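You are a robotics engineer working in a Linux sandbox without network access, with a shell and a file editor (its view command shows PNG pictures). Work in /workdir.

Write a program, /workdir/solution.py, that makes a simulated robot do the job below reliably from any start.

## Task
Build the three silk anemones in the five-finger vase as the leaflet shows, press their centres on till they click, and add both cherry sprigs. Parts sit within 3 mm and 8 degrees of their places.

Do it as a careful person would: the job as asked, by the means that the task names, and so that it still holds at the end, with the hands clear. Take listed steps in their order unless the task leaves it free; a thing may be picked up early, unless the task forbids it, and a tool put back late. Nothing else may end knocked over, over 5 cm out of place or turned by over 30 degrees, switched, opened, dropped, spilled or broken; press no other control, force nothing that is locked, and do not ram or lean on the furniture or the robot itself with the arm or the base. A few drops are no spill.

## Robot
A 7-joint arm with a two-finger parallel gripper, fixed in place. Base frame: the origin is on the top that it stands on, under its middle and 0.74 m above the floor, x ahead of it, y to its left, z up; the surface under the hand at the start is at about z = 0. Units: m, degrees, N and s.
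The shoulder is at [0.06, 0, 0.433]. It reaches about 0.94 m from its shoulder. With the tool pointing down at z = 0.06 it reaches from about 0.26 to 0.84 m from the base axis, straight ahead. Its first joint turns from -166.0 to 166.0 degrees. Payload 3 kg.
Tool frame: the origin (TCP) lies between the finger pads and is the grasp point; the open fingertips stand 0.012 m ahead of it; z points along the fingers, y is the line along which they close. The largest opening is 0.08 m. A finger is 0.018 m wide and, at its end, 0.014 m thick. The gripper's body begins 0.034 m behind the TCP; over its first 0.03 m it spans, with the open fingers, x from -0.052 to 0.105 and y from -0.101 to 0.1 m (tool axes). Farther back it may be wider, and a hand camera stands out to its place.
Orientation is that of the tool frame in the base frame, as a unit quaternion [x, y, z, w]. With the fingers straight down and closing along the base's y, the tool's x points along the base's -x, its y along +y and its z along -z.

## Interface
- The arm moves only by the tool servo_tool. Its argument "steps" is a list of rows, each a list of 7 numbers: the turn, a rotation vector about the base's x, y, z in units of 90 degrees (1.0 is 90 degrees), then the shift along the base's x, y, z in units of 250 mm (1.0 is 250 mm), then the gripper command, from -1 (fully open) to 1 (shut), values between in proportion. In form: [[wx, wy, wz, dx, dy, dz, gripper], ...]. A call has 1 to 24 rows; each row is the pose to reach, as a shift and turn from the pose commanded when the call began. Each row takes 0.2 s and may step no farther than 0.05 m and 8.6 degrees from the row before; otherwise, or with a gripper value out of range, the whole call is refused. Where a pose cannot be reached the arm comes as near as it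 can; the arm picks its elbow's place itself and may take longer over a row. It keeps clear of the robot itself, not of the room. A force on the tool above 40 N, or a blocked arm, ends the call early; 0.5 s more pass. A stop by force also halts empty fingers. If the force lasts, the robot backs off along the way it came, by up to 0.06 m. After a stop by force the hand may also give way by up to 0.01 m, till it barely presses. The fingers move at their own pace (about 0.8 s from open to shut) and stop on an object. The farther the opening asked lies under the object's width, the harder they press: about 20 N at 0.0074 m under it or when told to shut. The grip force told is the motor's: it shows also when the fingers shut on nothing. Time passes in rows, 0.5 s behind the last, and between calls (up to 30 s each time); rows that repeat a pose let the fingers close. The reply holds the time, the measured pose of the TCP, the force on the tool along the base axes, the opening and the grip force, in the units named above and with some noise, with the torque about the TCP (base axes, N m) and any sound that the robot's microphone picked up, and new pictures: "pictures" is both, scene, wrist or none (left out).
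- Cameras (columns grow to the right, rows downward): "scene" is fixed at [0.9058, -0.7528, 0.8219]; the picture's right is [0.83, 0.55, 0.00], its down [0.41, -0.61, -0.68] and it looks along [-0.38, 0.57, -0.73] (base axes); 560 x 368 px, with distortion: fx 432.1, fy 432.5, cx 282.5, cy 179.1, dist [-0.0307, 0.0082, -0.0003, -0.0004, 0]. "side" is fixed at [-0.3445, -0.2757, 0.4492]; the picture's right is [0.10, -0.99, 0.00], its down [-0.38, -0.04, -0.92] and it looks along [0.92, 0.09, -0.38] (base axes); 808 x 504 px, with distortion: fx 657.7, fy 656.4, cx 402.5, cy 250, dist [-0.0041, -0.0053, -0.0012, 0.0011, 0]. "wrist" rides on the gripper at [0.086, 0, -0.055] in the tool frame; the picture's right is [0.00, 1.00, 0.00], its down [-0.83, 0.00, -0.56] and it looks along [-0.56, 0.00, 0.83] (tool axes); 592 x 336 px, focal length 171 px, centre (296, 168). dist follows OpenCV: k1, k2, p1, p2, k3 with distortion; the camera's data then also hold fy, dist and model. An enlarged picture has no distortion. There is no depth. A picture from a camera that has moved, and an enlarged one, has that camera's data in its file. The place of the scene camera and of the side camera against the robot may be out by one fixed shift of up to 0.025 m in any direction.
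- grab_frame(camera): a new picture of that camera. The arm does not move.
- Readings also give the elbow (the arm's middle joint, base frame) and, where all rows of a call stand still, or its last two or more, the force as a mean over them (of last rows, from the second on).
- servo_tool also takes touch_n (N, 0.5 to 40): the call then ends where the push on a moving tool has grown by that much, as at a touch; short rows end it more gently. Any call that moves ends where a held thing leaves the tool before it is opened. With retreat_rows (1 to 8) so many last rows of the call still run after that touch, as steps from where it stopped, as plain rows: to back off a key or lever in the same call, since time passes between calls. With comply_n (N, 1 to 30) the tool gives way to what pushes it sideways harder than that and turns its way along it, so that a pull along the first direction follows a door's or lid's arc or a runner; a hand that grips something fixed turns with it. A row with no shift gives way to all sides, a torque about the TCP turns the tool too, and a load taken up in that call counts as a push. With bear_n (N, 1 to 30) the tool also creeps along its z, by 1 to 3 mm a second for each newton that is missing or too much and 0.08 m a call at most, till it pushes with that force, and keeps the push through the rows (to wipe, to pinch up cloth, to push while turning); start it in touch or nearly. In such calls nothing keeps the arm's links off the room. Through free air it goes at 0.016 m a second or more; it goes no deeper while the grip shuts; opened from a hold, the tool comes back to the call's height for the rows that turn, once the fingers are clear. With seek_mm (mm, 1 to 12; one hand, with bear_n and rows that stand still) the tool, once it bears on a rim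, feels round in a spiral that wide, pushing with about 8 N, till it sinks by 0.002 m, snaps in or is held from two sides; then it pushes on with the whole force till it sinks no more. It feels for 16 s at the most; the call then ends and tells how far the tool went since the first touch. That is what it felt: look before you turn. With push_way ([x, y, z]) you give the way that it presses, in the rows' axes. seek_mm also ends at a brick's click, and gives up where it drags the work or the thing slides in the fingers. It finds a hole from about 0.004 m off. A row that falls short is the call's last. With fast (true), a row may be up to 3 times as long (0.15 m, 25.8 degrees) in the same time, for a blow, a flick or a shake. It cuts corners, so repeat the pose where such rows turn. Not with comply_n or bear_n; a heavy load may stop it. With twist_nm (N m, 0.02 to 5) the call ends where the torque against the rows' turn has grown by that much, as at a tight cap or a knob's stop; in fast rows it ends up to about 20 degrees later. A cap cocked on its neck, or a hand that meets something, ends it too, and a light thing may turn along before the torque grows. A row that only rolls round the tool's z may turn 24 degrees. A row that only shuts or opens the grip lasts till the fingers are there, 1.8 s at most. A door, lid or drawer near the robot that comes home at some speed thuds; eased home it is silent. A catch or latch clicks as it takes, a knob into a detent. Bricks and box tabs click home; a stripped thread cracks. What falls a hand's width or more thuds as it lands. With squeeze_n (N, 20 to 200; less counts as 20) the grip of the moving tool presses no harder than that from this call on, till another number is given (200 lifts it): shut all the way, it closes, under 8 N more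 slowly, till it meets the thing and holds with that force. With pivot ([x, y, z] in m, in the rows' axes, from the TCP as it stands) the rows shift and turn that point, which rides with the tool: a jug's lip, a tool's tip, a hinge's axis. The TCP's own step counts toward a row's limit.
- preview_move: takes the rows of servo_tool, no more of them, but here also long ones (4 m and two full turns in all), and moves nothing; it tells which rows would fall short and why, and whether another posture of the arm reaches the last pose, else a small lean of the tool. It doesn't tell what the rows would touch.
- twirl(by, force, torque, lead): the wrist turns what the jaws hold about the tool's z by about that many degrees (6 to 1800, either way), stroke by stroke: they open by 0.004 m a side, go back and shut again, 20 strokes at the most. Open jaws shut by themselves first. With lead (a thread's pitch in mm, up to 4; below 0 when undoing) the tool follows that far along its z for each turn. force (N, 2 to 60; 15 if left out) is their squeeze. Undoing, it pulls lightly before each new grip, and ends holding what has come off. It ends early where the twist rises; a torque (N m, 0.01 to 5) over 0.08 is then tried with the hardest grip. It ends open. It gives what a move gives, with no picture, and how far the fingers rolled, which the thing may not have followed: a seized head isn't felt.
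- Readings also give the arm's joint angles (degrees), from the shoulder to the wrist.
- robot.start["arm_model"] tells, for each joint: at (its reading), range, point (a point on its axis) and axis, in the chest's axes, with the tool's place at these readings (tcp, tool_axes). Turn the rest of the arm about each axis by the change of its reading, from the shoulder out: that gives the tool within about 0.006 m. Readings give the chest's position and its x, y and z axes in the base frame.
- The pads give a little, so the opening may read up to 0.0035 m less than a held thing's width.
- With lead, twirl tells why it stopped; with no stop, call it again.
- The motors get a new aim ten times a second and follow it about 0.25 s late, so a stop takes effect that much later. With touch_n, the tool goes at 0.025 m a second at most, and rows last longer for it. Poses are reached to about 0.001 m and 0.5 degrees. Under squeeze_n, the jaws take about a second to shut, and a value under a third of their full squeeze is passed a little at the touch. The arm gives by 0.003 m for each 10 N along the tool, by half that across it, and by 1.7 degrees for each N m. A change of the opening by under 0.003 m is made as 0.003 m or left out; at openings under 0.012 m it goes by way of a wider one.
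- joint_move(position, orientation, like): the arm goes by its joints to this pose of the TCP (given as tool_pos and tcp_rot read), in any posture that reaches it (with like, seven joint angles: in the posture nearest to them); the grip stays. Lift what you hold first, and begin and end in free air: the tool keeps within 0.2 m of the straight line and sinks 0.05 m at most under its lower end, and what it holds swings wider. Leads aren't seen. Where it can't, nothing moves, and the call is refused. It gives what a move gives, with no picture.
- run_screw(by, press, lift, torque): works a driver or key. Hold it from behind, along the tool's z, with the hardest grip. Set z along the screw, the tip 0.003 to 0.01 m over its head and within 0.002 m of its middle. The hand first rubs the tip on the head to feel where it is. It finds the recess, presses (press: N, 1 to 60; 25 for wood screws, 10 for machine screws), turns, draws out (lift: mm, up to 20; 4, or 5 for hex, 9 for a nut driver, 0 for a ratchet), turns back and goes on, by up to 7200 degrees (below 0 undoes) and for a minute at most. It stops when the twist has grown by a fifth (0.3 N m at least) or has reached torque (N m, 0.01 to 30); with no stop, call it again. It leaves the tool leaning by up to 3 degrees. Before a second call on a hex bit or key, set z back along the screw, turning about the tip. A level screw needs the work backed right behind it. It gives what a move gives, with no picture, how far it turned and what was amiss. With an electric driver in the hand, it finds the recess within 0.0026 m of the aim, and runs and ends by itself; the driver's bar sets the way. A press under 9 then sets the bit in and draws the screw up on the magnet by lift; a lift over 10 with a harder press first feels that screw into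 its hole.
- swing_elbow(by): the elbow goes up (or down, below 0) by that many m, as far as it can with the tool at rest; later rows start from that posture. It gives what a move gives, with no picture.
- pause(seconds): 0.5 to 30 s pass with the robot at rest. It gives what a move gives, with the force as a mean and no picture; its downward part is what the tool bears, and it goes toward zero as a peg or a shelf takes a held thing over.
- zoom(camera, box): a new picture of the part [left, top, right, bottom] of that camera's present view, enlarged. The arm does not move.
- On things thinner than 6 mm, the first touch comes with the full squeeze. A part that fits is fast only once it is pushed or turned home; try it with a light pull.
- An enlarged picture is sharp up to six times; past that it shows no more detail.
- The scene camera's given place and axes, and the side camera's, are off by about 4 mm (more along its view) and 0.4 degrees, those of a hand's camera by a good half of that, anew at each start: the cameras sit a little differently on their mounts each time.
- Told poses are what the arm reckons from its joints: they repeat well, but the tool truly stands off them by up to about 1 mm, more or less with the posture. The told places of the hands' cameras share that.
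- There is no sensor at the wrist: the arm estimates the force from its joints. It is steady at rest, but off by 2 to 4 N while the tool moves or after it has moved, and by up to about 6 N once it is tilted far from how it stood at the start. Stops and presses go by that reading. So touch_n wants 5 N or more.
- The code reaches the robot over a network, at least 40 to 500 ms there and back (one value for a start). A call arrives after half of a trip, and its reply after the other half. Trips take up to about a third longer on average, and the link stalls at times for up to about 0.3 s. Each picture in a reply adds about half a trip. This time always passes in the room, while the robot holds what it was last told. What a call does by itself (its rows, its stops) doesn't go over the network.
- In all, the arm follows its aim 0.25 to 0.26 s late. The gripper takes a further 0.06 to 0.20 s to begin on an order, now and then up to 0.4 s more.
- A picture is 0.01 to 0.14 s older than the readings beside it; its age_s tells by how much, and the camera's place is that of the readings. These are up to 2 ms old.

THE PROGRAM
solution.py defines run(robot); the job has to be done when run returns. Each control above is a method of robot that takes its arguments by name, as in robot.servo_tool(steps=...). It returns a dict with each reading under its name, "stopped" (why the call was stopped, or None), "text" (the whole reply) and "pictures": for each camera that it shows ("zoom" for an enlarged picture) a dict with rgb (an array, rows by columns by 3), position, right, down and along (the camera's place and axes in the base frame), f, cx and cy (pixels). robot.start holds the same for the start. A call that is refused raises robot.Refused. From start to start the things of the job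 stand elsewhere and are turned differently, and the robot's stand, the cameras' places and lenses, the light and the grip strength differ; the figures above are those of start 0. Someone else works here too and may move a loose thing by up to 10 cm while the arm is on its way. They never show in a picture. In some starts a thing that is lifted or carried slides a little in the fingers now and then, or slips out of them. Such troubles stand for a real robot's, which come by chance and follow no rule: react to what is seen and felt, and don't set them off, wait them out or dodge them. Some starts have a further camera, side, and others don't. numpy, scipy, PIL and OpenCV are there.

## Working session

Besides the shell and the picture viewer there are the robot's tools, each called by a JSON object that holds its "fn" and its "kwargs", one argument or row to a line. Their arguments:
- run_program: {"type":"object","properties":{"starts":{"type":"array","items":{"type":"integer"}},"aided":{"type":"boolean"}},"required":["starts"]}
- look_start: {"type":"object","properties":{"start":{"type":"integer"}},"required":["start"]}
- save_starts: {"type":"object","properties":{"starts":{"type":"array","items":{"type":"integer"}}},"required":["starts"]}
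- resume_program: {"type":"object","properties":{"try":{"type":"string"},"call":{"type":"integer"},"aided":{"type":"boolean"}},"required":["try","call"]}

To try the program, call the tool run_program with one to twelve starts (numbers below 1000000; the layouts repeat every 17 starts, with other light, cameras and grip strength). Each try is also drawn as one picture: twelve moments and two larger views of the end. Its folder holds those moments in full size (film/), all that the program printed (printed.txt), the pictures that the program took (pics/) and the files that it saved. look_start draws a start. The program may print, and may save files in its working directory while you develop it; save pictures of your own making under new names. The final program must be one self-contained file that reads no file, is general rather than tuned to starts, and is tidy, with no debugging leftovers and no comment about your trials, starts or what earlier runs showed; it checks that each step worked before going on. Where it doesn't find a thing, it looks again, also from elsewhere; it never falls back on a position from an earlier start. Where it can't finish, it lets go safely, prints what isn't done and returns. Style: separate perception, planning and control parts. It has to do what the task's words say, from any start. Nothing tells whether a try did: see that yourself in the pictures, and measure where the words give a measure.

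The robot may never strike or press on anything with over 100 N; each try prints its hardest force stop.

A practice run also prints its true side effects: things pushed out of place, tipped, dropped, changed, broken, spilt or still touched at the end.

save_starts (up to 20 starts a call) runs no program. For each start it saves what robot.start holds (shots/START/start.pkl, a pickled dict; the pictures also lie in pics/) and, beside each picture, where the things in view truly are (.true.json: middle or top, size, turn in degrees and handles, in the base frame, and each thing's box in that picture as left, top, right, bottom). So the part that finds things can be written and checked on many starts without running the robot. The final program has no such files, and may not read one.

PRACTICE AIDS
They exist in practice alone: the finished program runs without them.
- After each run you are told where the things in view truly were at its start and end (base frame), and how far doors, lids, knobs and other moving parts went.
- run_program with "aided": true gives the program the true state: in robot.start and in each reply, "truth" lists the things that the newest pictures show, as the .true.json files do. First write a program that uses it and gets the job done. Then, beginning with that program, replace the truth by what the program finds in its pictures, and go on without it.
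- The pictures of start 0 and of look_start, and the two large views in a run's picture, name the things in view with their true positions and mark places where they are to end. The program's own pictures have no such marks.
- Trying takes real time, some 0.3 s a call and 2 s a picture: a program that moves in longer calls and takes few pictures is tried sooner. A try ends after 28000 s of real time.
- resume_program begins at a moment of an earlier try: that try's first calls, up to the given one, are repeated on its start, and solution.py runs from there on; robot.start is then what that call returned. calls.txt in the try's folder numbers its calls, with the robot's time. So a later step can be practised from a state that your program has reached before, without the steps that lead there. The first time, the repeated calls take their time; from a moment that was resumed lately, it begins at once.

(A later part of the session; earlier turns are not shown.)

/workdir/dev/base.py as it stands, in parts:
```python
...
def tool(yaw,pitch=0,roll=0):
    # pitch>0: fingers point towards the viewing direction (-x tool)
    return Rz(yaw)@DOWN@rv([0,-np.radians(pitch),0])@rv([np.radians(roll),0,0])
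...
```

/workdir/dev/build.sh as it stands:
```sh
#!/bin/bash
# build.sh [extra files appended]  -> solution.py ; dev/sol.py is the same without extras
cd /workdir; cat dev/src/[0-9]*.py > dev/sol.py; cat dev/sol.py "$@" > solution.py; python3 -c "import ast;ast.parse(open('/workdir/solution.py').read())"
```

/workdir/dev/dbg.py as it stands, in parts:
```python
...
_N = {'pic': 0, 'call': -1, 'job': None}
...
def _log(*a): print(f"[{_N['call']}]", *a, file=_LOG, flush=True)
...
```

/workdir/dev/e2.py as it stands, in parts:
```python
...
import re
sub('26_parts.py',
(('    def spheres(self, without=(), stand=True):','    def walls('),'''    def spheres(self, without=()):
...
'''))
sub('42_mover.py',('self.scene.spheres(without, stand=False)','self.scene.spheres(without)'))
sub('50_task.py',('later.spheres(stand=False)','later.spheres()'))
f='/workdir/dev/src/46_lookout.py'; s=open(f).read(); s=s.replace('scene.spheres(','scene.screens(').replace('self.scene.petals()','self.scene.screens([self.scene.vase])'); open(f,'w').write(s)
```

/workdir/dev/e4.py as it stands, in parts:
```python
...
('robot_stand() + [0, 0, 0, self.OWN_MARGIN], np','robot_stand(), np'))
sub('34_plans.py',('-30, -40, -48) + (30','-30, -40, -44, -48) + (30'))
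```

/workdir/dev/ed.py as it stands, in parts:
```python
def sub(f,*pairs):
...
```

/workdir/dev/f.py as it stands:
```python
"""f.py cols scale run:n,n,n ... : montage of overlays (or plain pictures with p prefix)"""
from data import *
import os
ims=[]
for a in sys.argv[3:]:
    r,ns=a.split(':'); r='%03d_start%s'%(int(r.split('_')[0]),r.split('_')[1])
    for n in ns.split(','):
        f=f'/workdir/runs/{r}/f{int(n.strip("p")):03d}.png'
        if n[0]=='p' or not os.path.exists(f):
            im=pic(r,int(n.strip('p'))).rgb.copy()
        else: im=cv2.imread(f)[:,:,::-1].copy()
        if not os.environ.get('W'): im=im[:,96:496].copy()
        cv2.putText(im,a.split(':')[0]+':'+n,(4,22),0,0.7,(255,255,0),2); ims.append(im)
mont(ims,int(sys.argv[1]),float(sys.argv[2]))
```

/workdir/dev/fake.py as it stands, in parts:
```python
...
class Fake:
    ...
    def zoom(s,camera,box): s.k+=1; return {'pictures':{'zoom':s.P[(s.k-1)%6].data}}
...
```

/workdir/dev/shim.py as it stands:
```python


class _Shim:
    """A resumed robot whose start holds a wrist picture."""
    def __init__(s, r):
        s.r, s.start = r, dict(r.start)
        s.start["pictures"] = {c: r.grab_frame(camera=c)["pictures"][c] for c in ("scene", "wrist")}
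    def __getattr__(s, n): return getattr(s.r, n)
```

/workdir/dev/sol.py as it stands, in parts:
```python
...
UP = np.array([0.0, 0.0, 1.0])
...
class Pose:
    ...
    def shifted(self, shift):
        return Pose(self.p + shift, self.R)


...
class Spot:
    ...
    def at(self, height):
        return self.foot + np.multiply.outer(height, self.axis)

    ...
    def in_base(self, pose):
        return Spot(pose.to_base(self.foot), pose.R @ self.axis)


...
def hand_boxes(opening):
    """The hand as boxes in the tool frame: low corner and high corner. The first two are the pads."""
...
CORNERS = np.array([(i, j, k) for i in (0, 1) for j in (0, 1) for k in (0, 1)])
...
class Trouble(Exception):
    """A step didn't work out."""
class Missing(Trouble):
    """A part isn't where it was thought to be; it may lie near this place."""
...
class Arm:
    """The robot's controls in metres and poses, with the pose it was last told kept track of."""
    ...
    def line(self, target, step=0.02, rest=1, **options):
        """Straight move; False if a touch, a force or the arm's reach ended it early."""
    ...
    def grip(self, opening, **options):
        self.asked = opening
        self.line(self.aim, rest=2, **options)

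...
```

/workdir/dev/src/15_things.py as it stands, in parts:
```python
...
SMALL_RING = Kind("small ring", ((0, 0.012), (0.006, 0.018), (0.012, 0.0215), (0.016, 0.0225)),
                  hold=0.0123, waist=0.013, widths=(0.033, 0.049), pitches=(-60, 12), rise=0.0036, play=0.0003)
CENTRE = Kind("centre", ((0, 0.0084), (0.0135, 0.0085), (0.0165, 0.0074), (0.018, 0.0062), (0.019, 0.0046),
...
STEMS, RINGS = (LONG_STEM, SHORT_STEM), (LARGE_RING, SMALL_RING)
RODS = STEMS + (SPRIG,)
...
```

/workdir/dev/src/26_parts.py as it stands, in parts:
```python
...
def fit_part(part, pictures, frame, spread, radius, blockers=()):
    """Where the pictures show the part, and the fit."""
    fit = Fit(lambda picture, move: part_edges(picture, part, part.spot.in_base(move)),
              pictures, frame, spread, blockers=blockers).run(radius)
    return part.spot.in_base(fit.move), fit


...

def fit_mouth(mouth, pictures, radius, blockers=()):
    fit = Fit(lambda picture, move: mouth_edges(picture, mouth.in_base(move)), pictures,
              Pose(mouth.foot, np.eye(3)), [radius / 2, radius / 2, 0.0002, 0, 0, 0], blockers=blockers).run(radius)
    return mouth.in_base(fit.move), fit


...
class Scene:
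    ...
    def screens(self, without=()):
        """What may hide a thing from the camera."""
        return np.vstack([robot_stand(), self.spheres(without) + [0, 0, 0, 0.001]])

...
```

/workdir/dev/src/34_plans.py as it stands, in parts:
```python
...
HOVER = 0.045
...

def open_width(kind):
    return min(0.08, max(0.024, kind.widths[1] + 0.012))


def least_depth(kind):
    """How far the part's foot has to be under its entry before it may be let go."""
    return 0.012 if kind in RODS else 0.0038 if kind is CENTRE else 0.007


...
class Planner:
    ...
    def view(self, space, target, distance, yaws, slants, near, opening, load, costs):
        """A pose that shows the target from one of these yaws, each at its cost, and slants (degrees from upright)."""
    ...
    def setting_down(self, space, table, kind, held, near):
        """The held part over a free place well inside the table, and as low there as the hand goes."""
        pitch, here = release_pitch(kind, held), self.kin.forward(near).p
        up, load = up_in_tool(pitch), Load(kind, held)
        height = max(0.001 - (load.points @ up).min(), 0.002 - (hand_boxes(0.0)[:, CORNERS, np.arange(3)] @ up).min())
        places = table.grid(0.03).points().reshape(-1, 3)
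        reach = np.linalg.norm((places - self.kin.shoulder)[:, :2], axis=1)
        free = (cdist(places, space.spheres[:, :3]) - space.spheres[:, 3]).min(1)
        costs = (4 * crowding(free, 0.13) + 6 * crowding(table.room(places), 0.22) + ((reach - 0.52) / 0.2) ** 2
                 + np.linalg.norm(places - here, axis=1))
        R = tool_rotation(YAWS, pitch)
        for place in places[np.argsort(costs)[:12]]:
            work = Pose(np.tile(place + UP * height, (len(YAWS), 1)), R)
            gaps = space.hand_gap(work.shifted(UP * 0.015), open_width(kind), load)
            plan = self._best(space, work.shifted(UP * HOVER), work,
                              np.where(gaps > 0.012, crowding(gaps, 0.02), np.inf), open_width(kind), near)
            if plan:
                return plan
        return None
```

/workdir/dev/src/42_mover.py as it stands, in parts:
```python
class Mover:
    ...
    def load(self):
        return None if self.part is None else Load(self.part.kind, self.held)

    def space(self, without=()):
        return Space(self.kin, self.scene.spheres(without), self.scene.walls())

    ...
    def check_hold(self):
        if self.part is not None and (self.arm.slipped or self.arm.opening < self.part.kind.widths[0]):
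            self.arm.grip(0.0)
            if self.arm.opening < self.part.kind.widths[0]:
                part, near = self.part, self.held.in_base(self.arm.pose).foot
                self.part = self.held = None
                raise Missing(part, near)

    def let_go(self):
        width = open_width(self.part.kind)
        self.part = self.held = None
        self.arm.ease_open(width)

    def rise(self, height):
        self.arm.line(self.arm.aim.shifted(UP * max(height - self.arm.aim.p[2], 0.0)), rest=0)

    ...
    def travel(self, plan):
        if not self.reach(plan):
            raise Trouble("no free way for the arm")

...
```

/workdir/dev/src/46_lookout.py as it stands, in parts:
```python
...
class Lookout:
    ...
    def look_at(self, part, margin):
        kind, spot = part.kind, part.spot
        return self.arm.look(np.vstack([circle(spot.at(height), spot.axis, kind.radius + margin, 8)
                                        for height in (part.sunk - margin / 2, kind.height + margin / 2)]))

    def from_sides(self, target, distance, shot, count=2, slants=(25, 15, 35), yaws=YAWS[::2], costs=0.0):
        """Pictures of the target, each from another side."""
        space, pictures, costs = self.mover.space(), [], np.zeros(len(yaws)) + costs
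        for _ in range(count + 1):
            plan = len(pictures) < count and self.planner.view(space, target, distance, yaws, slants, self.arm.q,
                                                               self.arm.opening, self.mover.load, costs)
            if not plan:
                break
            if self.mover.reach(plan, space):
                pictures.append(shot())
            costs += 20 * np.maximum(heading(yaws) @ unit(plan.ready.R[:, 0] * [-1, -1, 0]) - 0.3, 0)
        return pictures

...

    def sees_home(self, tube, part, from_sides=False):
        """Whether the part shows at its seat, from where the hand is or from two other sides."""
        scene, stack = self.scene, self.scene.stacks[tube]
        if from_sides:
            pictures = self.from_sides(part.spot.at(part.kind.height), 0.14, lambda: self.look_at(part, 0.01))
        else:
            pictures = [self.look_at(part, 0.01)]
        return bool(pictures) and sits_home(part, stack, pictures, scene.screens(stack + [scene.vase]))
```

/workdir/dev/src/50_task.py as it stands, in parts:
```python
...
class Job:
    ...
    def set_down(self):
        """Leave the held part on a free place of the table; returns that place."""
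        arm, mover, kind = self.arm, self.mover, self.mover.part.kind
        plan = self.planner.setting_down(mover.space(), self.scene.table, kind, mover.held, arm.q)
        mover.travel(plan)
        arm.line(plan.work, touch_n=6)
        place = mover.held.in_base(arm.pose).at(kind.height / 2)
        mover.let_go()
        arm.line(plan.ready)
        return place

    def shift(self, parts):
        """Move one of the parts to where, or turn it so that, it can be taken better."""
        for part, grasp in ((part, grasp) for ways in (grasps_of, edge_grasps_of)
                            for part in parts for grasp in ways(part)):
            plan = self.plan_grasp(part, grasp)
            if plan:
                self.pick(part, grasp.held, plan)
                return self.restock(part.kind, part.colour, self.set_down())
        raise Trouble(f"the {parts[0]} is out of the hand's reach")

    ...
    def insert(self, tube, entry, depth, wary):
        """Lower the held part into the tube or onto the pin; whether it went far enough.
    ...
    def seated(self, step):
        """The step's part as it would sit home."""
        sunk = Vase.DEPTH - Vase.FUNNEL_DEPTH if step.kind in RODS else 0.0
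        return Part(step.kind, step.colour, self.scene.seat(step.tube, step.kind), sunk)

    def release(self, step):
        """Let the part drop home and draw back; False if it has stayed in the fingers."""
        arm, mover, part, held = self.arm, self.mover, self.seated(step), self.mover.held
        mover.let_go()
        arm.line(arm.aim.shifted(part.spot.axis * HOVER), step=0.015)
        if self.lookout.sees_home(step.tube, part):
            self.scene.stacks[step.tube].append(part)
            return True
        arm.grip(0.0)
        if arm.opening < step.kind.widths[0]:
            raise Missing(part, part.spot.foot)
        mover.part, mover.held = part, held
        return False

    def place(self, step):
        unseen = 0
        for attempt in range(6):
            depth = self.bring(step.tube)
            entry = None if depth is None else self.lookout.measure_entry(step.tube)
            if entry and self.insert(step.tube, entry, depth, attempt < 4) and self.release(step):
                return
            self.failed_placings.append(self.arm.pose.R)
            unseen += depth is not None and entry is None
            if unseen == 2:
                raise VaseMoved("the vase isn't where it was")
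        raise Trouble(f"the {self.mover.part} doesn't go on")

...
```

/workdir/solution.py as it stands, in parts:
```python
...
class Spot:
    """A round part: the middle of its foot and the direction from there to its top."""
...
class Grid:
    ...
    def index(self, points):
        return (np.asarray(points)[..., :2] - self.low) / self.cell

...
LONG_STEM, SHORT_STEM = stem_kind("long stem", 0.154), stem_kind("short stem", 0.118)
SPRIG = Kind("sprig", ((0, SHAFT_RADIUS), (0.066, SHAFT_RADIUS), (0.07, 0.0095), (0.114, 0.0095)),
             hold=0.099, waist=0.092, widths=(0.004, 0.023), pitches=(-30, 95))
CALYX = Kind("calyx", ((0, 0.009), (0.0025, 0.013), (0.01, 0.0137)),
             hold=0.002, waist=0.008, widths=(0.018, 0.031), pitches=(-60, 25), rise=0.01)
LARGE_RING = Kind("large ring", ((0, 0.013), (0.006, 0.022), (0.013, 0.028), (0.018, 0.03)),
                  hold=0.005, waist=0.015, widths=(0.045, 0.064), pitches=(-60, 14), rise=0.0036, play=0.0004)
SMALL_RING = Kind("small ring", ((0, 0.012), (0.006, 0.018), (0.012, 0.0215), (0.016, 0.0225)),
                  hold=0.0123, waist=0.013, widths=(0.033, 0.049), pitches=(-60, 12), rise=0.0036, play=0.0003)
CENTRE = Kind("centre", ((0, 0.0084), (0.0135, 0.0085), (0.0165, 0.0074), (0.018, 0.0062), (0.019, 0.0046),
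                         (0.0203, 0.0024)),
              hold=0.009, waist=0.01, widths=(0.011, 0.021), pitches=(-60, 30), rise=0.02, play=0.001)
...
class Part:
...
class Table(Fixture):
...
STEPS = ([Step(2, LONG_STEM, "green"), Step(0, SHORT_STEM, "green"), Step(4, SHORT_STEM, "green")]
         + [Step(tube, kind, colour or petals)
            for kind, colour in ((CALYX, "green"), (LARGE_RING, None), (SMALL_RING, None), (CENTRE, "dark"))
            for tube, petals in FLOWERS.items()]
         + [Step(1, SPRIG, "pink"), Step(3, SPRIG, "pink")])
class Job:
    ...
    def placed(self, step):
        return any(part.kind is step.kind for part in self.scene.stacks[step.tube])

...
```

```bash
cd /workdir; awk -F'[][]' '$2>=296 && $2<=312' runs/034_start21/log.txt | cut -c1-170; cat > dev/exp.py <<'E'

def _exp(robot):
    arm = Arm(_Shim(robot)); arm.asked = 0.0
    def say(tag):
        r = robot.zoom(camera="wrist", box=[100, 0, 500, 227]); T = r['truth']
        near = lambda key: min((o for o in T if key in o['name']), key=lambda o: np.linalg.norm((np.array(o['centre']) - arm.pose.p)[:2]))
        _log(tag, 'w %.1f z %.1f F' % (arm.opening * 1e3, arm.pose.p[2] * 1e3), arm.force, *[(k, (np.array(near(k)['centre']) - P0) * 1e3) for k in ('small petal', 'large petal', 'calyx')])
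        cv2.imwrite(f"e{tag}.png", np.asarray(r['pictures']['zoom']['rgb'])[:, :, ::-1])
    P0 = arm.pose.p; ax = -arm.pose.R[:, 2]
    say('start'); w = arm.opening
    arm.line(arm.aim.shifted(-ax * 0.006), step=0.002, touch_n=5); say('down')
    for k, d in enumerate((0.004, 0.007, 0.01, 0.014, 0.018)):
        arm.grip(w + d); say(f'open{k}')
    arm.line(arm.aim.shifted(ax * 0.03)); say('up')
_runjob = _exp
E
dev/build.sh dev/dbg.py dev/shim.py dev/exp.py
```

```text
[298]   fit fit_part<fit_held [85] sup 0.89 vis 0.89 [ 0.44  0.95 -0.17] [-2.43 -0.34  0.  ]
[298] measure_held -> 3.2 w 42.8 held [ 0.26  1.61 21.36] [ 0.   -0.04 -1.  ]
[299]   fit fit_pin<measure_entry [86] sup 0.51 vis 1.25 [-0.07 -0.12 -0.03] [-0.35  0.06  0.  ]
[306]   fit fit_part<still_held [87] sup 0.94 vis 0.89 [-0.27 -0.65  0.01] [-0.23 -0.15  0.  ]
[307] DEPTH red small ring 0 6.2 6.0
[308]   fit fit_part<still_held [88] sup 0.87 vis 0.89 [ 0.11 -0.17 -0.06] [-0.29 -0.13  0.  ]
[311]   fit sits_home<sees_home [89] sup 0.91 vis 0.61 [ 0.16 -0.32 -4.83] [1.2 1.1 0. ]
[311] SEAT red small ring -4.83 1.6 0.91
[311] !! sees_home false
[312] !! release false
```

{"fn": "resume_program", "kwargs": {
  "try": "034_start21",
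  "call": 308,
  "aided": true
}}

```text
start 21: the program ran to its end; ended at 394 s after 17 calls; force stops 0; side effects: fl red inner is still touched; picture: runs/042_start21/film.png
truly, at the start (base frame, m): five-finger vase middle [0.524, 0.069, 0.04], turned -89.0 degrees; short flower stem middle [0.234, 0.014, 0.065], turned 0.0 degrees; calyx middle [0.334, 0.136, 0.005], turned -132.0 degrees; large petal ring middle [0.53, -0.134, 0.009], turned 62.0 degrees; small petal ring middle [0.797, 0.07, 0.008], turned -19.0 degrees; long flower stem middle [0.366, 0.014, 0.083], turned 0.0 degrees; calyx middle [0.401, -0.047, 0.005], turned 44.0 degrees; large petal ring middle [0.741, -0.072, 0.009], turned -73.0 degrees; small petal ring middle [0.635, -0.186, 0.008], turned -16.0 degrees; short flower stem middle [0.278, 0.014, 0.065], turned 0.0 degrees; calyx middle [0.242, -0.127, 0.005], turned 87.0 degrees; large petal ring middle [0.884, -0.168, 0.009], turned -155.0 degrees; small petal ring middle [0.866, 0.02, 0.008], turned -88.0 degrees; cherry blossom sprig middle [0.41, 0.014, 0.063], turned 0.0 degrees; cherry blossom sprig middle [0.322, 0.014, 0.063], turned 0.0 degrees; flower centre middle [0.391, -0.098, 0.01], turned 17.0 degrees
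truly, at the end (base frame, m): five-finger vase middle [0.524, 0.069, 0.04], turned -89.0 degrees; short flower stem middle [0.522, 0.162, 0.106], turned -36.0 degrees; calyx middle [0.526, -0.034, 0.142], turned 176.0 degrees; large petal ring middle [0.526, -0.037, 0.156], turned 31.0 degrees; small petal ring middle [0.528, -0.041, 0.195], turned -56.0 degrees; long flower stem middle [0.524, 0.069, 0.126], turned 3.0 degrees; calyx middle [0.523, 0.069, 0.182], turned 123.0 degrees; large petal ring middle [0.524, 0.069, 0.196], turned -63.0 degrees; small petal ring middle [0.635, -0.186, 0.008], turned -16.0 degrees; short flower stem middle [0.525, -0.023, 0.106], turned 6.0 degrees; calyx middle [0.522, 0.173, 0.142], turned 46.0 degrees; large petal ring middle [0.522, 0.177, 0.156], turned -94.0 degrees; small petal ring middle [0.866, 0.02, 0.008], turned -88.0 degrees; cherry blossom sprig middle [0.411, 0.013, 0.063], turned 0.0 degrees; cherry blossom sprig middle [0.323, 0.013, 0.063], turned 0.0 degrees; flower centre middle [0.391, -0.098, 0.01], turned 17.0 degrees
```

```bash
cd /workdir/runs; cat 042_start21/log.txt | sed 's/array//g; s/  */ /g' | cut -c1-220
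```

```text
[2] ~ 3.18 times; it has an f, cx and cy of its own F [-1.7 -0.6 -1.3]
[2] start w 42.8 z 177.1 F [-1.7 -0.6 -1.3] ('small petal', ([ -0.3, 4.1, -13.1])) ('large petal', ([ -0.3, 5.1, -21.1])) ('calyx', ([ -0.3, 9.1, -35.1]))
[3] ~ stopped in row 3: TOUCH F [-2.4 -0.8 -0.2]
[3] down w 42.8 z 176.3 F [-2.4 -0.8 -0.2] ('small petal', ([ 0.7, 3.1, -13.1])) ('large petal', ([ 0.7, 5.1, -22.1])) ('calyx', ([ 0.7, 9.1, -35.1]))
[4] open0 w 47.0 z 176.6 F [-3. -0.7 -0.9] ('small petal', ([ 1.7, 7.1, -14.1])) ('large petal', ([ 1.7, 9.1, -20.1])) ('calyx', ([ 1.7, 14.1, -34.1]))
[5] open1 w 49.8 z 176.3 F [-2.5 -0.2 0.6] ('small petal', ([ 1.7, 6.1, -12.1])) ('large petal', ([ 1.7, 9.1, -20.1])) ('calyx', ([ 1.7, 13.1, -34.1]))
[6] open2 w 52.7 z 176.5 F [-2.8 0.1 -1. ] ('small petal', ([ 2.7, 7.1, -11.1])) ('large petal', ([ 1.7, 8.1, -20.1])) ('calyx', ([ 1.7, 12.1, -34.1]))
[7] open3 w 56.7 z 176.4 F [-2.9 0.5 -1.8] ('small petal', ([ 2.7, 8.1, -8.1])) ('large petal', ([ 1.7, 8.1, -21.1])) ('calyx', ([ 1.7, 12.1, -34.1]))
[8] open4 w 60.7 z 176.4 F [-2.9 0.4 -2.1] ('small petal', ([ 3.7, 9.1, -6.1])) ('large petal', ([ 1.7, 8.1, -21.1])) ('calyx', ([ 1.7, 11.1, -34.1]))
[9] up w 60.7 z 204.4 F [-2.1 1.4 -1.9] ('small petal', ([ 2.7, 2.1, 17.9])) ('large petal', ([ 0.7, 6.1, -21.1])) ('calyx', ([ 0.7, 9.1, -35.1]))
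```

```bash
cd /workdir/dev; cat > mkres.py <<'E'
"""mkres.py run call : solution.py that goes on from the state saved at that call"""
import sys,base64,subprocess,glob,re
run,call=sys.argv[1],int(sys.argv[2])
raw=open(f'/workdir/runs/{run}/state{call:04d}.pkl','rb').read()
open('/workdir/dev/res.py','w').write(f'''
import base64 as _b64
_ST = _pk.loads(_b64.b64decode({base64.b64encode(raw)!r}))
_N['call'] += {call} - 2
def _prep(j):
    st, s = _ST, j.scene
    K = {{k.name: k for k in (LONG_STEM, SHORT_STEM, SPRIG, CALYX, LARGE_RING, SMALL_RING, CENTRE)}}
    s.table = Table(st['table']['middle'], st['table']['yaw'])
    for k, c in (('vase', Vase), ('rack', Rack), ('leaflet', Leaflet)): setattr(s, k, st[k] and c(*st[k]))
    P = lambda p: Part(K[p[0]], p[1], Spot(p[2], p[3]), p[4])
    s.loose = [P(p) for p in st['loose']]; s.stacks = [[P(p) for p in x] for x in st['stacks']]
    j.arm.camera_error, j.arm.cast = st['err'], st['cast']
    done = [x for x in STEPS if j.placed(x)]; f = j.do_step
    j.do_step = lambda x: None if x in done or {len(sys.argv) > 3} and STEPS.index(x) >= len(done) + {int(sys.argv[3]) if len(sys.argv) > 3 else 0} else f(x)
Job.prepare = _prep
_runjob = lambda robot: Job(_Shim(robot)).run()
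''')
subprocess.run('cd /workdir; dev/build.sh dev/dbg.py dev/shim.py dev/res.py '+' '.join(sys.argv[4:]),shell=True)
E
sed -n '/^def hand_boxes/,/^class Space/p' src/30_kinematics.py; sed -n '/^class Space/,/^def find_way/p' src/30_kinematics.py; ls ../runs/040_start20/state*
```

```text
def hand_boxes(opening):
    """The hand as boxes in the tool frame: low corner and high corner. The first two are the pads."""
    y = opening / 2
    fingers = [((-0.009, y, -0.009), (0.009, y + 0.015, 0.012)),
               ((-0.0105, y, -0.02), (0.0105, y + 0.023, -0.005)),
               ((-0.0105, y, -0.036), (0.0105, y + 0.027, -0.018))]
    boxes = []
    for low, high in fingers:
        boxes += [(low, high), ((low[0], -high[1], low[2]), (high[0], -low[1], high[2]))]
    return np.array(boxes + [
        ((-0.021, -0.102, -0.125), (0.021, 0.104, -0.034)), ((-0.031, -0.05, -0.11), (0.031, 0.05, -0.06)),
        ((-0.053, -0.03, -0.082), (-0.02, 0.03, -0.044)), ((0.074, -0.014, -0.085), (0.107, 0.014, -0.046)),
        ((0.02, -0.007, -0.102), (0.08, 0.007, -0.068)), ((-0.044, -0.044, -0.17), (0.044, 0.044, -0.106)),
        ((0.0, -0.086, -0.152), (0.075, 0.0, -0.106))])


CORNERS = np.array([(i, j, k) for i in (0, 1) for j in (0, 1) for k in (0, 1)])


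def box_gaps(boxes, points):
    """Distance from each point to the nearest of the boxes."""
    best = np.full(points.shape[:-1], np.inf, np.float32)
    coordinates = np.moveaxis(points, -1, 0).astype(np.float32, order="C")
    for box in boxes.astype(np.float32):
        np.minimum(best, sum((x - np.clip(x, low, high)) ** 2 for x, low, high in zip(coordinates, *box)), out=best)
    return np.sqrt(best)


@dataclass
class Load:
    """A held part, in tool axes."""
    kind: Kind
    held: Spot

    @cached_property
    def points(self):
        return np.vstack([circle(self.held.at(height), self.held.axis, radius, 12)
                          for height, radius in self.kind.outline])

    def gaps(self, points):
        height = (points - self.held.foot) @ self.held.axis
        out = np.linalg.norm(points - self.held.at(height), axis=-1)
        return np.min([np.hypot(np.maximum(out - max(a, b), 0), height - np.clip(height, low, high))
                       for (low, a), (high, b) in zip(self.kind.outline, self.kind.outline[1:])], 0)


STAND = ((-0.24, -0.13, 0.07), (0.155, 0.22, 0.1))   # the plate that carries the arm, as a box


def robot_stand():
    """The plate that carries the arm and the round foot under it, as spheres."""
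    low, high = np.array(STAND) + [[0.004], [-0.004]]
    length, width, thickness = np.diag(high - low)
    sides = [sheet(corner, edge, thickness, 0.012) for corner, edge in
             ((low, length), (low, width), (low + width, length), (low + length, width))]
    top = sheet(low + 0.011, length * 0.94, width * 0.94, 0.024)
    foot = circle(np.array([0.0, 0.0, 0.035]), UP, 0.105, 36)
    mast = segment([-0.19, 0.17, 0.1], [-0.19, 0.17, 0.9], 0.04)
    return np.vstack([balls(np.vstack(sides), 0.007), balls(top, 0.018), balls(foot, 0.03), balls(mast, 0.04)])


class Space:
class Space:
    """Obstacles (spheres, walls, the table top and the arm's stand) and the gaps that the robot keeps from them."""

    ARM_MARGIN = 0.012       # extra room for the links, as the arm picks its elbow's place itself
    OWN_MARGIN = 0.03        # the arm stops by itself when it comes this near its own trunk
    TABLE_CREDIT = 0.004     # the table's height is known better than the places of things

    def __init__(self, kinematics, spheres, walls=()):
        self.kin, self.walls = kinematics, list(walls)
        self.spheres = np.vstack([robot_stand(), np.reshape(spheres, (-1, 4))])

    def _near(self, points, reach):
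        points = points.reshape(-1, 3)
        centres = self.spheres[:, :3]
        inside = np.all((centres > points.min(0) - reach) & (centres < points.max(0) + reach), 1)
        return self.spheres[inside]

    def hand_gap(self, poses, opening, load=None, low_pads=False):
        """Least gap of the hand and its load for each of many poses."""
        boxes = hand_boxes(opening)
        own = np.vstack([*boxes[:, CORNERS, np.arange(3)]] + ([load.points] if load else []))
        bounds = np.array([(own.min(0), own.max(0))])
        corners = poses.p[:, None] + own @ np.swapaxes(poses.R, 1, 2)
        gap = corners[:, 16 if low_pads else 0:, 2].min(1) + self.TABLE_CREDIT
        for point, normal in self.walls:
            gap = np.minimum(gap, ((corners - point) @ normal).min(1))
        for at in range(0, len(gap), 32):
            some = slice(at, at + 32)
            near = self._near(corners[some], 0.06)
            if len(near):
                local = (near[:, :3] - poses.p[some, None]) @ poses.R[some]
                gaps = box_gaps(bounds, local) - near[:, 3]
                close = gaps < 0.05
                exact = np.minimum(box_gaps(boxes, local[close]), load.gaps(local[close]) if load else np.inf)
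                gaps[close] = exact - np.broadcast_to(near[:, 3], close.shape)[close]
                gap[some] = np.minimum(gap[some], gaps.min(1))
        return np.minimum(gap, 0.05)

    def arm_gap(self, q, opening=0.08):
        """Least gap of the links from the room, and of the hand and forearm from the trunk."""
        kin = self.kin
        centres, radii = kin.spheres(q), kin.SPHERES[:, 4]
        trunk, moving = centres[:, kin.TRUNK], centres[:, kin.TRUNK.stop:]
        sizes = radii[kin.TRUNK.stop:] + self.ARM_MARGIN
        gap = (moving[..., 2] - sizes).min(1)
        for point, normal in self.walls:
            gap = np.minimum(gap, ((moving - point) @ normal - sizes).min(1))
        near = self._near(moving, 0.13)
        if len(near):
            apart = (cdist(moving.reshape(-1, 3), near[:, :3]) - near[:, 3]).min(1)
            gap = np.minimum(gap, (apart.reshape(len(q), -1) - sizes).min(1))
        apart = np.linalg.norm(centres[:, kin.FOREARM, None] - trunk[:, None], axis=-1)
        gap = np.minimum(gap, (apart - radii[kin.FOREARM, None] - radii[kin.TRUNK]).min((1, 2)) - self.OWN_MARGIN)
        tool = kin.forward(q)
        own = box_gaps(hand_boxes(opening), (trunk - tool.p[:, None]) @ tool.R) - radii[kin.TRUNK]
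        return np.minimum(np.minimum(gap, own.min(1) - self.ARM_MARGIN), 0.05)

    def gap(self, q, opening, load=None):
        return np.minimum(self.arm_gap(q, opening), self.hand_gap(self.kin.forward(q), opening, load))

    def sight_gap(self, eyes, target):
        """How far the line from each eye to the target passes from the obstacles."""
        near = self._near(np.vstack([eyes, target]), 0.04)
        if not len(near):
            return np.full(len(eyes), 0.05)
        way = eyes - target
        rel = near[:, :3] - target
        share = np.clip(rel @ way.T / np.sum(way * way, 1), 0, 1)
        return (np.linalg.norm(rel[:, None] - share[..., None] * way, axis=-1) - near[:, 3:]).min(0)

    def posture(self, poses, opening, near, need=0.003):
        """The best posture at the first pose from which the arm can follow the others: (cost, q)."""
        kin = self.kin
        q = kin.inverse(poses[0])
        if not len(q):
            return None
        cost = kin.strain(q) + 0.03 * np.sum((q - near) ** 2, 1)
        best = np.argsort(cost)[:24]
        q, cost = q[best], cost[best]
        gap = self.arm_gap(q, opening)
        for pose in poses[1:]:
            later = kin.inverse(pose)
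            if not len(later):
                return None
            apart = np.abs(q[:, None] - later)
            apart[..., [0, 2]] *= np.clip(np.abs(q[:, None, 1:2]) * 2, 0.3, 1)
            follow = later[apart.max(2).argmin(1)]
            gap = np.minimum(gap, self.arm_gap(follow, opening))
            cost = cost + 0.5 * kin.strain(follow) + np.where(apart.max(2).min(1) > 0.45, np.inf, 0)
        cost = np.where(gap >= need, cost + np.maximum(0, 1 - gap / 0.025) ** 2, np.inf)
        return (cost.min(), q[cost.argmin()]) if np.isfinite(cost.min()) else None


class PathPlanner:
    """A short way through joint space between two postures that keeps a margin from things."""

    LEVERS = np.array([0.7, 0.7, 0.4, 0.5, 0.3, 0.35, 0.12])   # the most that a radian moves the hand

    def __init__(self, space, opening, load, start, goal, margin):
        self.space, self.kin, self.opening, self.load, self.margin = space, space.kin, opening, load, margin
        self.ends = np.array([start, goal])
        self.end_poses, self.end_gaps = self.kin.forward(self.ends), space.gap(self.ends, opening, load)

    def _clear(self, q):
        """Near an end that stands closer to things than the margin, that much gap will do."""
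        tool, ends = self.kin.forward(q), self.end_poses
        apart = (np.linalg.norm(tool.p[:, None] - ends.p, axis=-1)
                 + 0.1 * np.linalg.norm(tool.R[:, None] - ends.R, axis=(2, 3)))
        need = np.minimum(self.margin, (self.end_gaps + 5 * self.margin * apart).min(1) - 0.002)
        return self.space.gap(q, self.opening, self.load) >= need

    def _steps(self, a, b):
        return np.linspace(a, b, int(np.abs(b - a) @ self.LEVERS / 0.015) + 3)

    def _free(self, a, b):
        q = self._steps(a, b)
        return self._clear(q[2::6]).all() and self._clear(q).all()

    def _lifted(self, q):
        pose = self.kin.forward(q)
        out = unit((pose.p - self.kin.shoulder) * [1, 1, 0])
        reach = (pose.p - self.kin.shoulder) @ out
        upright = frame_about(-pose.R[:, 2]).T @ pose.R
        found = []
        for height in (0.05, 0.1, 0.16, 0.23, 0.32):
            ease = out * np.clip(np.clip(reach, 0.38, 0.65) - reach, -height, height)
            for option in (pose.shifted(UP * height), pose.shifted(-pose.R[:, 2] * height),
                           pose.shifted(UP * height + ease), Pose(pose.p + UP * height + ease, upright)):
                options = self.kin.inverse(option, np.radians(2.5))
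                if len(options) and option.p[2] < 0.56:
                    found.append(options[(np.sum((options - q) ** 2, 1) + 0.3 * self.kin.strain(options)).argmin()])
        return found

    def _shortest(self, between):
        """The shortest free way from end to end over any of these postures."""
        between = np.reshape(between, (-1, 7))
        nodes = np.vstack([self.ends, between[self._clear(between)]]) if len(between) else self.ends
        places = self.kin.forward(nodes).p
        length = (np.linalg.norm((nodes[:, None] - nodes) * [1, 1, 0.6, 0.8, 0.5, 0.6, 0.3], axis=-1)
                  + 4 * np.linalg.norm(places[:, None] - places, axis=-1) + 0.25)
        checked = set()
        for _ in range(120):
            cost, before = dijkstra(length, indices=0, return_predecessors=True)
            if not np.isfinite(cost[1]):
                return None
            way = [1]
            while way[0] != 0:
                way.insert(0, before[way[0]])
            for i, j in zip(way, way[1:]):
                if (i, j) not in checked and not self._free(nodes[i], nodes[j]):
                    length[i, j] = length[j, i] = 0
                    break
                checked.add((i, j))
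            else:
                return list(nodes[way])
        return None

    def _grow(self, tree, target, most):
        """Grow a tree (a list of ways from its root) towards a posture; the new way, if any."""
        way = min(tree, key=lambda way: np.abs(way[-1] - target) @ self.LEVERS)
        q = self._steps(way[-1], target)[1:most]
        count = np.append(self._clear(q), False).argmin()
        if count:
            tree.append(way + [q[count - 1]])
        return tree[-1] if count else None

    def _explored(self):
        """A way found by growing random trees from both ends, then straightened."""
        random, trees = np.random.default_rng(0), [[[q]] for q in self.ends]
        for round_ in range(500):
            side = round_ % 2
            middle = self.ends[0] + random.random() * (self.ends[1] - self.ends[0])
            target = middle + random.normal([0, -0.3, 0, -0.3, 0, 0.3, 0], [0.5, 0.4, 0.3, 0.4, 0.3, 0.5, 0.9])
            here = self._grow(trees[side], np.clip(target, *(self.kin.limits + [0.05, -0.05]).T), 12)
            there = here and self._grow(trees[1 - side], here[-1], None)
            if there and np.allclose(there[-1], here[-1]):
                way = there + here[-2::-1] if side else here + there[-2::-1]
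                return self._straightened(way, random)
        return None

    def _straightened(self, way, random):
        for _ in range(80):
            i, j = np.sort(random.integers(0, len(way) - 1, 2))
            a, b = (way[k] + random.random() * (way[k + 1] - way[k]) for k in (i, j))
            if j > i and self._free(a, b):
                way = way[:i + 1] + [a, b] + way[j + 1:]
        kept = [0]
        while kept[-1] < len(way) - 1:
            kept.append(next((j for j in range(len(way) - 1, kept[-1] + 1, -1)
                              if self._free(way[kept[-1]], way[j])), kept[-1] + 1))
        return [way[k] for k in kept]

    def _hops(self, a, b):
        """Split a straight joint move till the tool stays near its straight line."""
        p = self.kin.forward(np.linspace(a, b, 9)).p
        bulge = np.linalg.norm(p - np.linspace(p[0], p[-1], 9), axis=1).max()
        if bulge < 4 * self.margin and p[:, 2].min() > min(p[0, 2], p[-1, 2]) - 0.025 and np.abs(b - a).max() < 2.4:
            return [b]
        return self._hops(a, (a + b) / 2) + self._hops((a + b) / 2, b)

    def plan(self, trail):
        """The postures to pass through, the goal last; None if there is no way. The trail shows the way out of a corner."""
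        way = self._shortest([])
        if way is None:
            lifted = [q for end in self.ends for q in self._lifted(end) if self._free(end, q)]
            aside = [end + np.eye(7)[0] * swing for end in self.ends for swing in (-0.7, -0.35, 0.35, 0.7)]
            way = (self._shortest(lifted)
                   or self._shortest(lifted + aside + [q for side in aside for q in self._lifted(side)[2::4]])
                   or self._shortest(lifted + trail[-25:])
                   or self._explored())
        return way and [q for a, b in zip(way, way[1:]) for q in self._hops(a, b)]


def find_way(space, opening, load, start, goal, trail):
../runs/040_start20/state0024.pkl
../runs/040_start20/state0049.pkl
../runs/040_start20/state0079.pkl
../runs/040_start20/state0111.pkl
../runs/040_start20/state0140.pkl
../runs/040_start20/state0163.pkl
../runs/040_start20/state0192.pkl
../runs/040_start20/state0213.pkl
../runs/040_start20/state0240.pkl
../runs/040_start20/state0264.pkl
../runs/040_start20/state0291.pkl
../runs/040_start20/state0319.pkl
../runs/040_start20/state0424.pkl
../runs/040_start20/state0458.pkl
../runs/040_start20/state0489.pkl
../runs/040_start20/state0516.pkl
```

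```bash
cd /workdir/dev; python3 - <<'E'
from ed import sub
sub('15_things.py',("hold=0.0123, waist=0.013","hold=0.0085, waist=0.013"))
sub('34_plans.py',("return 0.012 if kind in RODS else 0.0038 if kind is CENTRE else 0.007",
 "return 0.012 if kind in RODS else {CENTRE: 0.0038, SMALL_RING: 0.005}.get(kind, 0.006)"),
 ("""        height = max(0.001 - (load.points @ up).min(), 0.002 - (hand_boxes(0.0)[:, CORNERS, np.arange(3)] @ up).min())
""","""        height = max(0.001 - (load.points @ up).min(), lowest_height(up))
"""),
 ("""def open_width(kind):""",'''def lowest_height(up):
    """The tool's height at which the hand is just clear of the table; up is given in tool axes."""
    return 0.002 - (hand_boxes(0.0)[:, CORNERS, np.arange(3)] @ up).min()


def open_width(kind):'''))
sub('26_parts.py',("""def fit_mouth(""",'''def clings(ring, picture, blockers):
    """Whether the ring still hangs at its spot's height, moved only as the opening fingers have moved."""
    fit = fit_part(ring, [picture], picture.tool, [0.0003, 0.003, 0.004, 8, 3, 0], 0.009, blockers)[1]
    fallen = ring.spot.in_base(fit.move).foot - ring.spot.foot
    _log("CLING", (fallen @ picture.tool.R * 1000).round(1), round(fit.support, 2))
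    return fit.support > 0.35 and -fallen @ ring.spot.axis < 0.002


def fit_mouth('''))
sub('46_lookout.py',("""            plan = len(pictures) < count and self.planner.view(space, target, distance, yaws, slants, self.arm.q,
                                                               self.arm.opening, self.mover.load, costs)
""","""            plans = (self.planner.view(space, target, distance + farther, yaws, steep, self.arm.q, self.arm.opening,
                                       self.mover.load, costs)
                     for farther, steep in ((0, slants), (0.06, (*slants, 45)), (0.13, (*slants, 45))))
            plan = len(pictures) < count and next(filter(None, plans), None)
"""),
("""    def sees_home(""",'''    def sees_clinging(self, tube):
        """Whether the ring that the fingers have just loosened hangs on one of them."""
        scene, shown = self.scene, replace(self.mover.part, spot=self.mover.held.in_base(self.arm.pose))
        return clings(shown, self.look_at(shown, 0.012), scene.screens(scene.stacks[tube] + [scene.vase]))

    def sees_home('''))
sub('42_mover.py',("""    def rise(self, height):""",'''    def catches(self, part, held):
        """Shut the fingers to feel whether the part that they let go has stayed between them."""
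        self.arm.grip(0.0)
        if self.arm.opening > part.kind.widths[0]:
            self.part, self.held = part, held
        return self.part is not None

    def rise(self, height):'''))
sub('50_task.py',
(("        arm, mover, kind = self.arm, self.mover, self.mover.part.kind\n        plan = self.planner.setting_down","    def shift("),
'''        arm, mover, part, held = self.arm, self.mover, self.mover.part, self.mover.held
        plan = self.planner.setting_down(mover.space(), self.scene.table, part.kind, held, arm.q)
        mover.travel(plan)
        self.failed_grasps.append(plan.work.R)
        for _ in range(5):
            arm.line(plan.work, touch_n=6)
            place = held.in_base(arm.pose).at(part.kind.height / 2)
            mover.let_go()
            if part.kind in RINGS:    # the table pushes off a rim that clings to a pad
                arm.line(plan.work.shifted(UP * (lowest_height(UP @ plan.work.R) - plan.work.p[2])), step=0.003)
                arm.grip(Arm.FULL_OPENING)
            arm.line(plan.ready)
            if not mover.catches(part, held):
                return place
        raise Trouble(f"the {part} doesn't leave the fingers")

'''),
(("    def release(self, step):","    def place(self, step):"),
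'''    def release(self, step):
        """Let the part drop home and draw back; False if it has stayed in the fingers.

        A ring with some way to drop is only loosened at first: if it clings to a pad, opening would prise it off.
        """
        arm, mover, part, held = self.arm, self.mover, self.seated(step), self.mover.held
        above = arm.aim.shifted(part.spot.axis * HOVER)
        if step.kind in RINGS and (held.in_base(arm.pose).foot - part.spot.foot) @ part.spot.axis > 0.004:
            arm.grip(arm.opening + 0.007)
            if self.lookout.sees_clinging(step.tube):
                arm.grip(0.0)
                arm.line(above, step=0.005)
                mover.check_hold()
                return False
        mover.let_go()
        arm.line(above, step=0.015)
        if self.lookout.sees_home(step.tube, part):
            self.scene.stacks[step.tube].append(part)
            return True
        if not mover.catches(part, held):
            raise Missing(part, part.spot.foot)
        return False

'''),
("""            if entry and self.insert(step.tube, entry, depth, attempt < 4) and self.release(step):
                return
""","""            if entry and self.insert(step.tube, entry, depth, attempt < 4):
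                if self.release(step):
                    return
                if step.kind in RINGS:
                    break
"""))
E
cat ed.py | head -20; python3 mkres.py 040_start20 319 1; cd ..; sed -n '/def set_down/,/def shift/p' dev/src/50_task.py | tail -8
```

```text
def sub(f,*pairs):
    f='/workdir/dev/src/'+f if '/' not in f else f
    s=open(f).read()
    for a,b in pairs:
        if isinstance(a,tuple):
            i=s.index(a[0]); j=s.index(a[1],i) if a[1] else len(s); s=s[:i]+b+s[j:]
        else:
            assert s.count(a)==1,(f,a,s.count(a)); s=s.replace(a,b)
    open(f,'w').write(s)
                arm.line(plan.work.shifted(UP * (lowest_height(UP @ plan.work.R) - plan.work.p[2])), step=0.003)
                arm.grip(Arm.FULL_OPENING)
            arm.line(plan.ready)
            if not mover.catches(part, held):
                return place
        raise Trouble(f"the {part} doesn't leave the fingers")

    def shift(self, parts):
```

{"fn": "resume_program", "kwargs": {
  "try": "040_start20",
  "call": 319,
  "aided": true
}}

```text
start 20: the program ran to its end; ended at 552 s after 30 calls; force stops 0; side effects: none; picture: runs/043_start20/film.png
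truly, at the start (base frame, m): five-finger vase middle [0.451, -0.011, 0.04], turned 95.0 degrees; short flower stem middle [0.177, -0.204, 0.065], turned 20.0 degrees; calyx middle [0.298, -0.323, 0.005], turned -109.0 degrees; large petal ring middle [0.776, -0.167, 0.009], turned -113.0 degrees; small petal ring middle [0.55, -0.08, 0.008], turned 34.0 degrees; long flower stem middle [0.301, -0.159, 0.083], turned 20.0 degrees; calyx middle [0.349, -0.073, 0.005], turned 171.0 degrees; large petal ring middle [0.551, -0.211, 0.009], turned -157.0 degrees; small petal ring middle [0.424, -0.167, 0.008], turned 7.0 degrees; short flower stem middle [0.218, -0.189, 0.065], turned 20.0 degrees; calyx middle [0.207, -0.267, 0.005], turned -12.0 degrees; large petal ring middle [0.387, -0.312, 0.009], turned -149.0 degrees; small petal ring middle [0.637, -0.308, 0.008], turned -49.0 degrees; cherry blossom sprig middle [0.342, -0.144, 0.063], turned 20.0 degrees; cherry blossom sprig middle [0.259, -0.174, 0.063], turned 20.0 degrees; flower centre middle [0.326, 0.001, 0.01], turned -124.0 degrees
truly, at the end (base frame, m): five-finger vase middle [0.451, -0.011, 0.04], turned 95.0 degrees; short flower stem middle [0.442, 0.082, 0.106], turned 34.0 degrees; calyx middle [0.461, -0.115, 0.142], turned -81.0 degrees; large petal ring middle [0.462, -0.118, 0.155], turned -135.0 degrees; small petal ring middle [0.462, -0.119, 0.158], turned 43.0 degrees; long flower stem middle [0.451, -0.011, 0.126], turned 23.0 degrees; calyx middle [0.451, -0.011, 0.182], turned 162.0 degrees; large petal ring middle [0.451, -0.011, 0.196], turned -87.0 degrees; small petal ring middle [0.451, -0.011, 0.199], turned 69.0 degrees; short flower stem middle [0.46, -0.103, 0.106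], turned 5.0 degrees; calyx middle [0.441, 0.093, 0.142], turned 85.0 degrees; large petal ring middle [0.441, 0.097, 0.155], turned -48.0 degrees; small petal ring middle [0.441, 0.097, 0.158], turned 27.0 degrees; cherry blossom sprig middle [0.342, -0.144, 0.063], turned 20.0 degrees; cherry blossom sprig middle [0.259, -0.174, 0.063], turned 20.0 degrees; flower centre middle [0.326, 0.001, 0.01], turned -124.0 degrees
Done: three anemones and two sprigs stand in the vase.
```

```bash
cd /workdir/runs; grep -v fit_fallen 043_start20/log.txt | sed 's/array//g; s/  */ /g' | cut -c1-200 | tail -40
```

```text
[319] ~ 4.40 times; it has an f, cx and cy of its own F [-0.8 -1.1 -1.3]
[319] do_step 2 small ring white cpu 1
[319] pick white small ring [ 424.01 -168.23 0. ] pitch -30 cost 0.97 q [-39. 36. 8. 130. 14. 41. 16.]
[324] fit fit_part<measure [1] sup 0.89 vis 1.00 [-0.81 0.57 -0.01] [0. 0. 0.]
[327] fit fit_part<measure [2] sup 0.79 vis 1.00 [-0.21 0.28 0.01] [0. 0. 0.]
[330] pick -> w 43.2 held [-11.24 0.03 20.19] [ 0.5 -0. -0.87]
[334] fit fit_part<fit_held [3] sup 0.46 vis 1.00 [-0.13 0.08 -0.26] [-0.13 -0.63 0. ]
[334] measure_held -> 0.9 w 43.2 held [-11.58 0.15 19.8 ] [ 0.51 -0. -0.86]
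[335] fit fit_pin<measure_entry [4] sup 0.48 vis 1.30 [ 0.04 -0.28 -0. ] [ 0.17 -0.43 0. ]
[339] fit fit_part<still_held [5] sup 0.65 vis 1.00 [-0.04 0.01 0.05] [-0.13 -0.27 0. ]
[340] DEPTH white small ring 2 4.8 5.0
[341] fit fit_part<still_held [6] sup 0.67 vis 1.00 [-0.07 -0.45 0.26] [0.15 0.26 0. ]
[343] fit fit_part<clings [7] sup 0.53 vis 1.00 [-0.06 -0.89 3.16] [-1.06 -0.69 0. ]
[343] CLING [-0.3 -0.5 3. ] 0.53
[346] fit sits_home<sees_home [8] sup 0.53 vis 0.60 [ 0.18 -0.2 0.55] [-0. 0.38 0. ]
[346] SEAT white small ring 0.55 0.4 0.53
```

```bash
cd /workdir/dev; W=1 python3 f.py 2 0.8 43_20:6,7,8,p7
```

```text
(no output)
```

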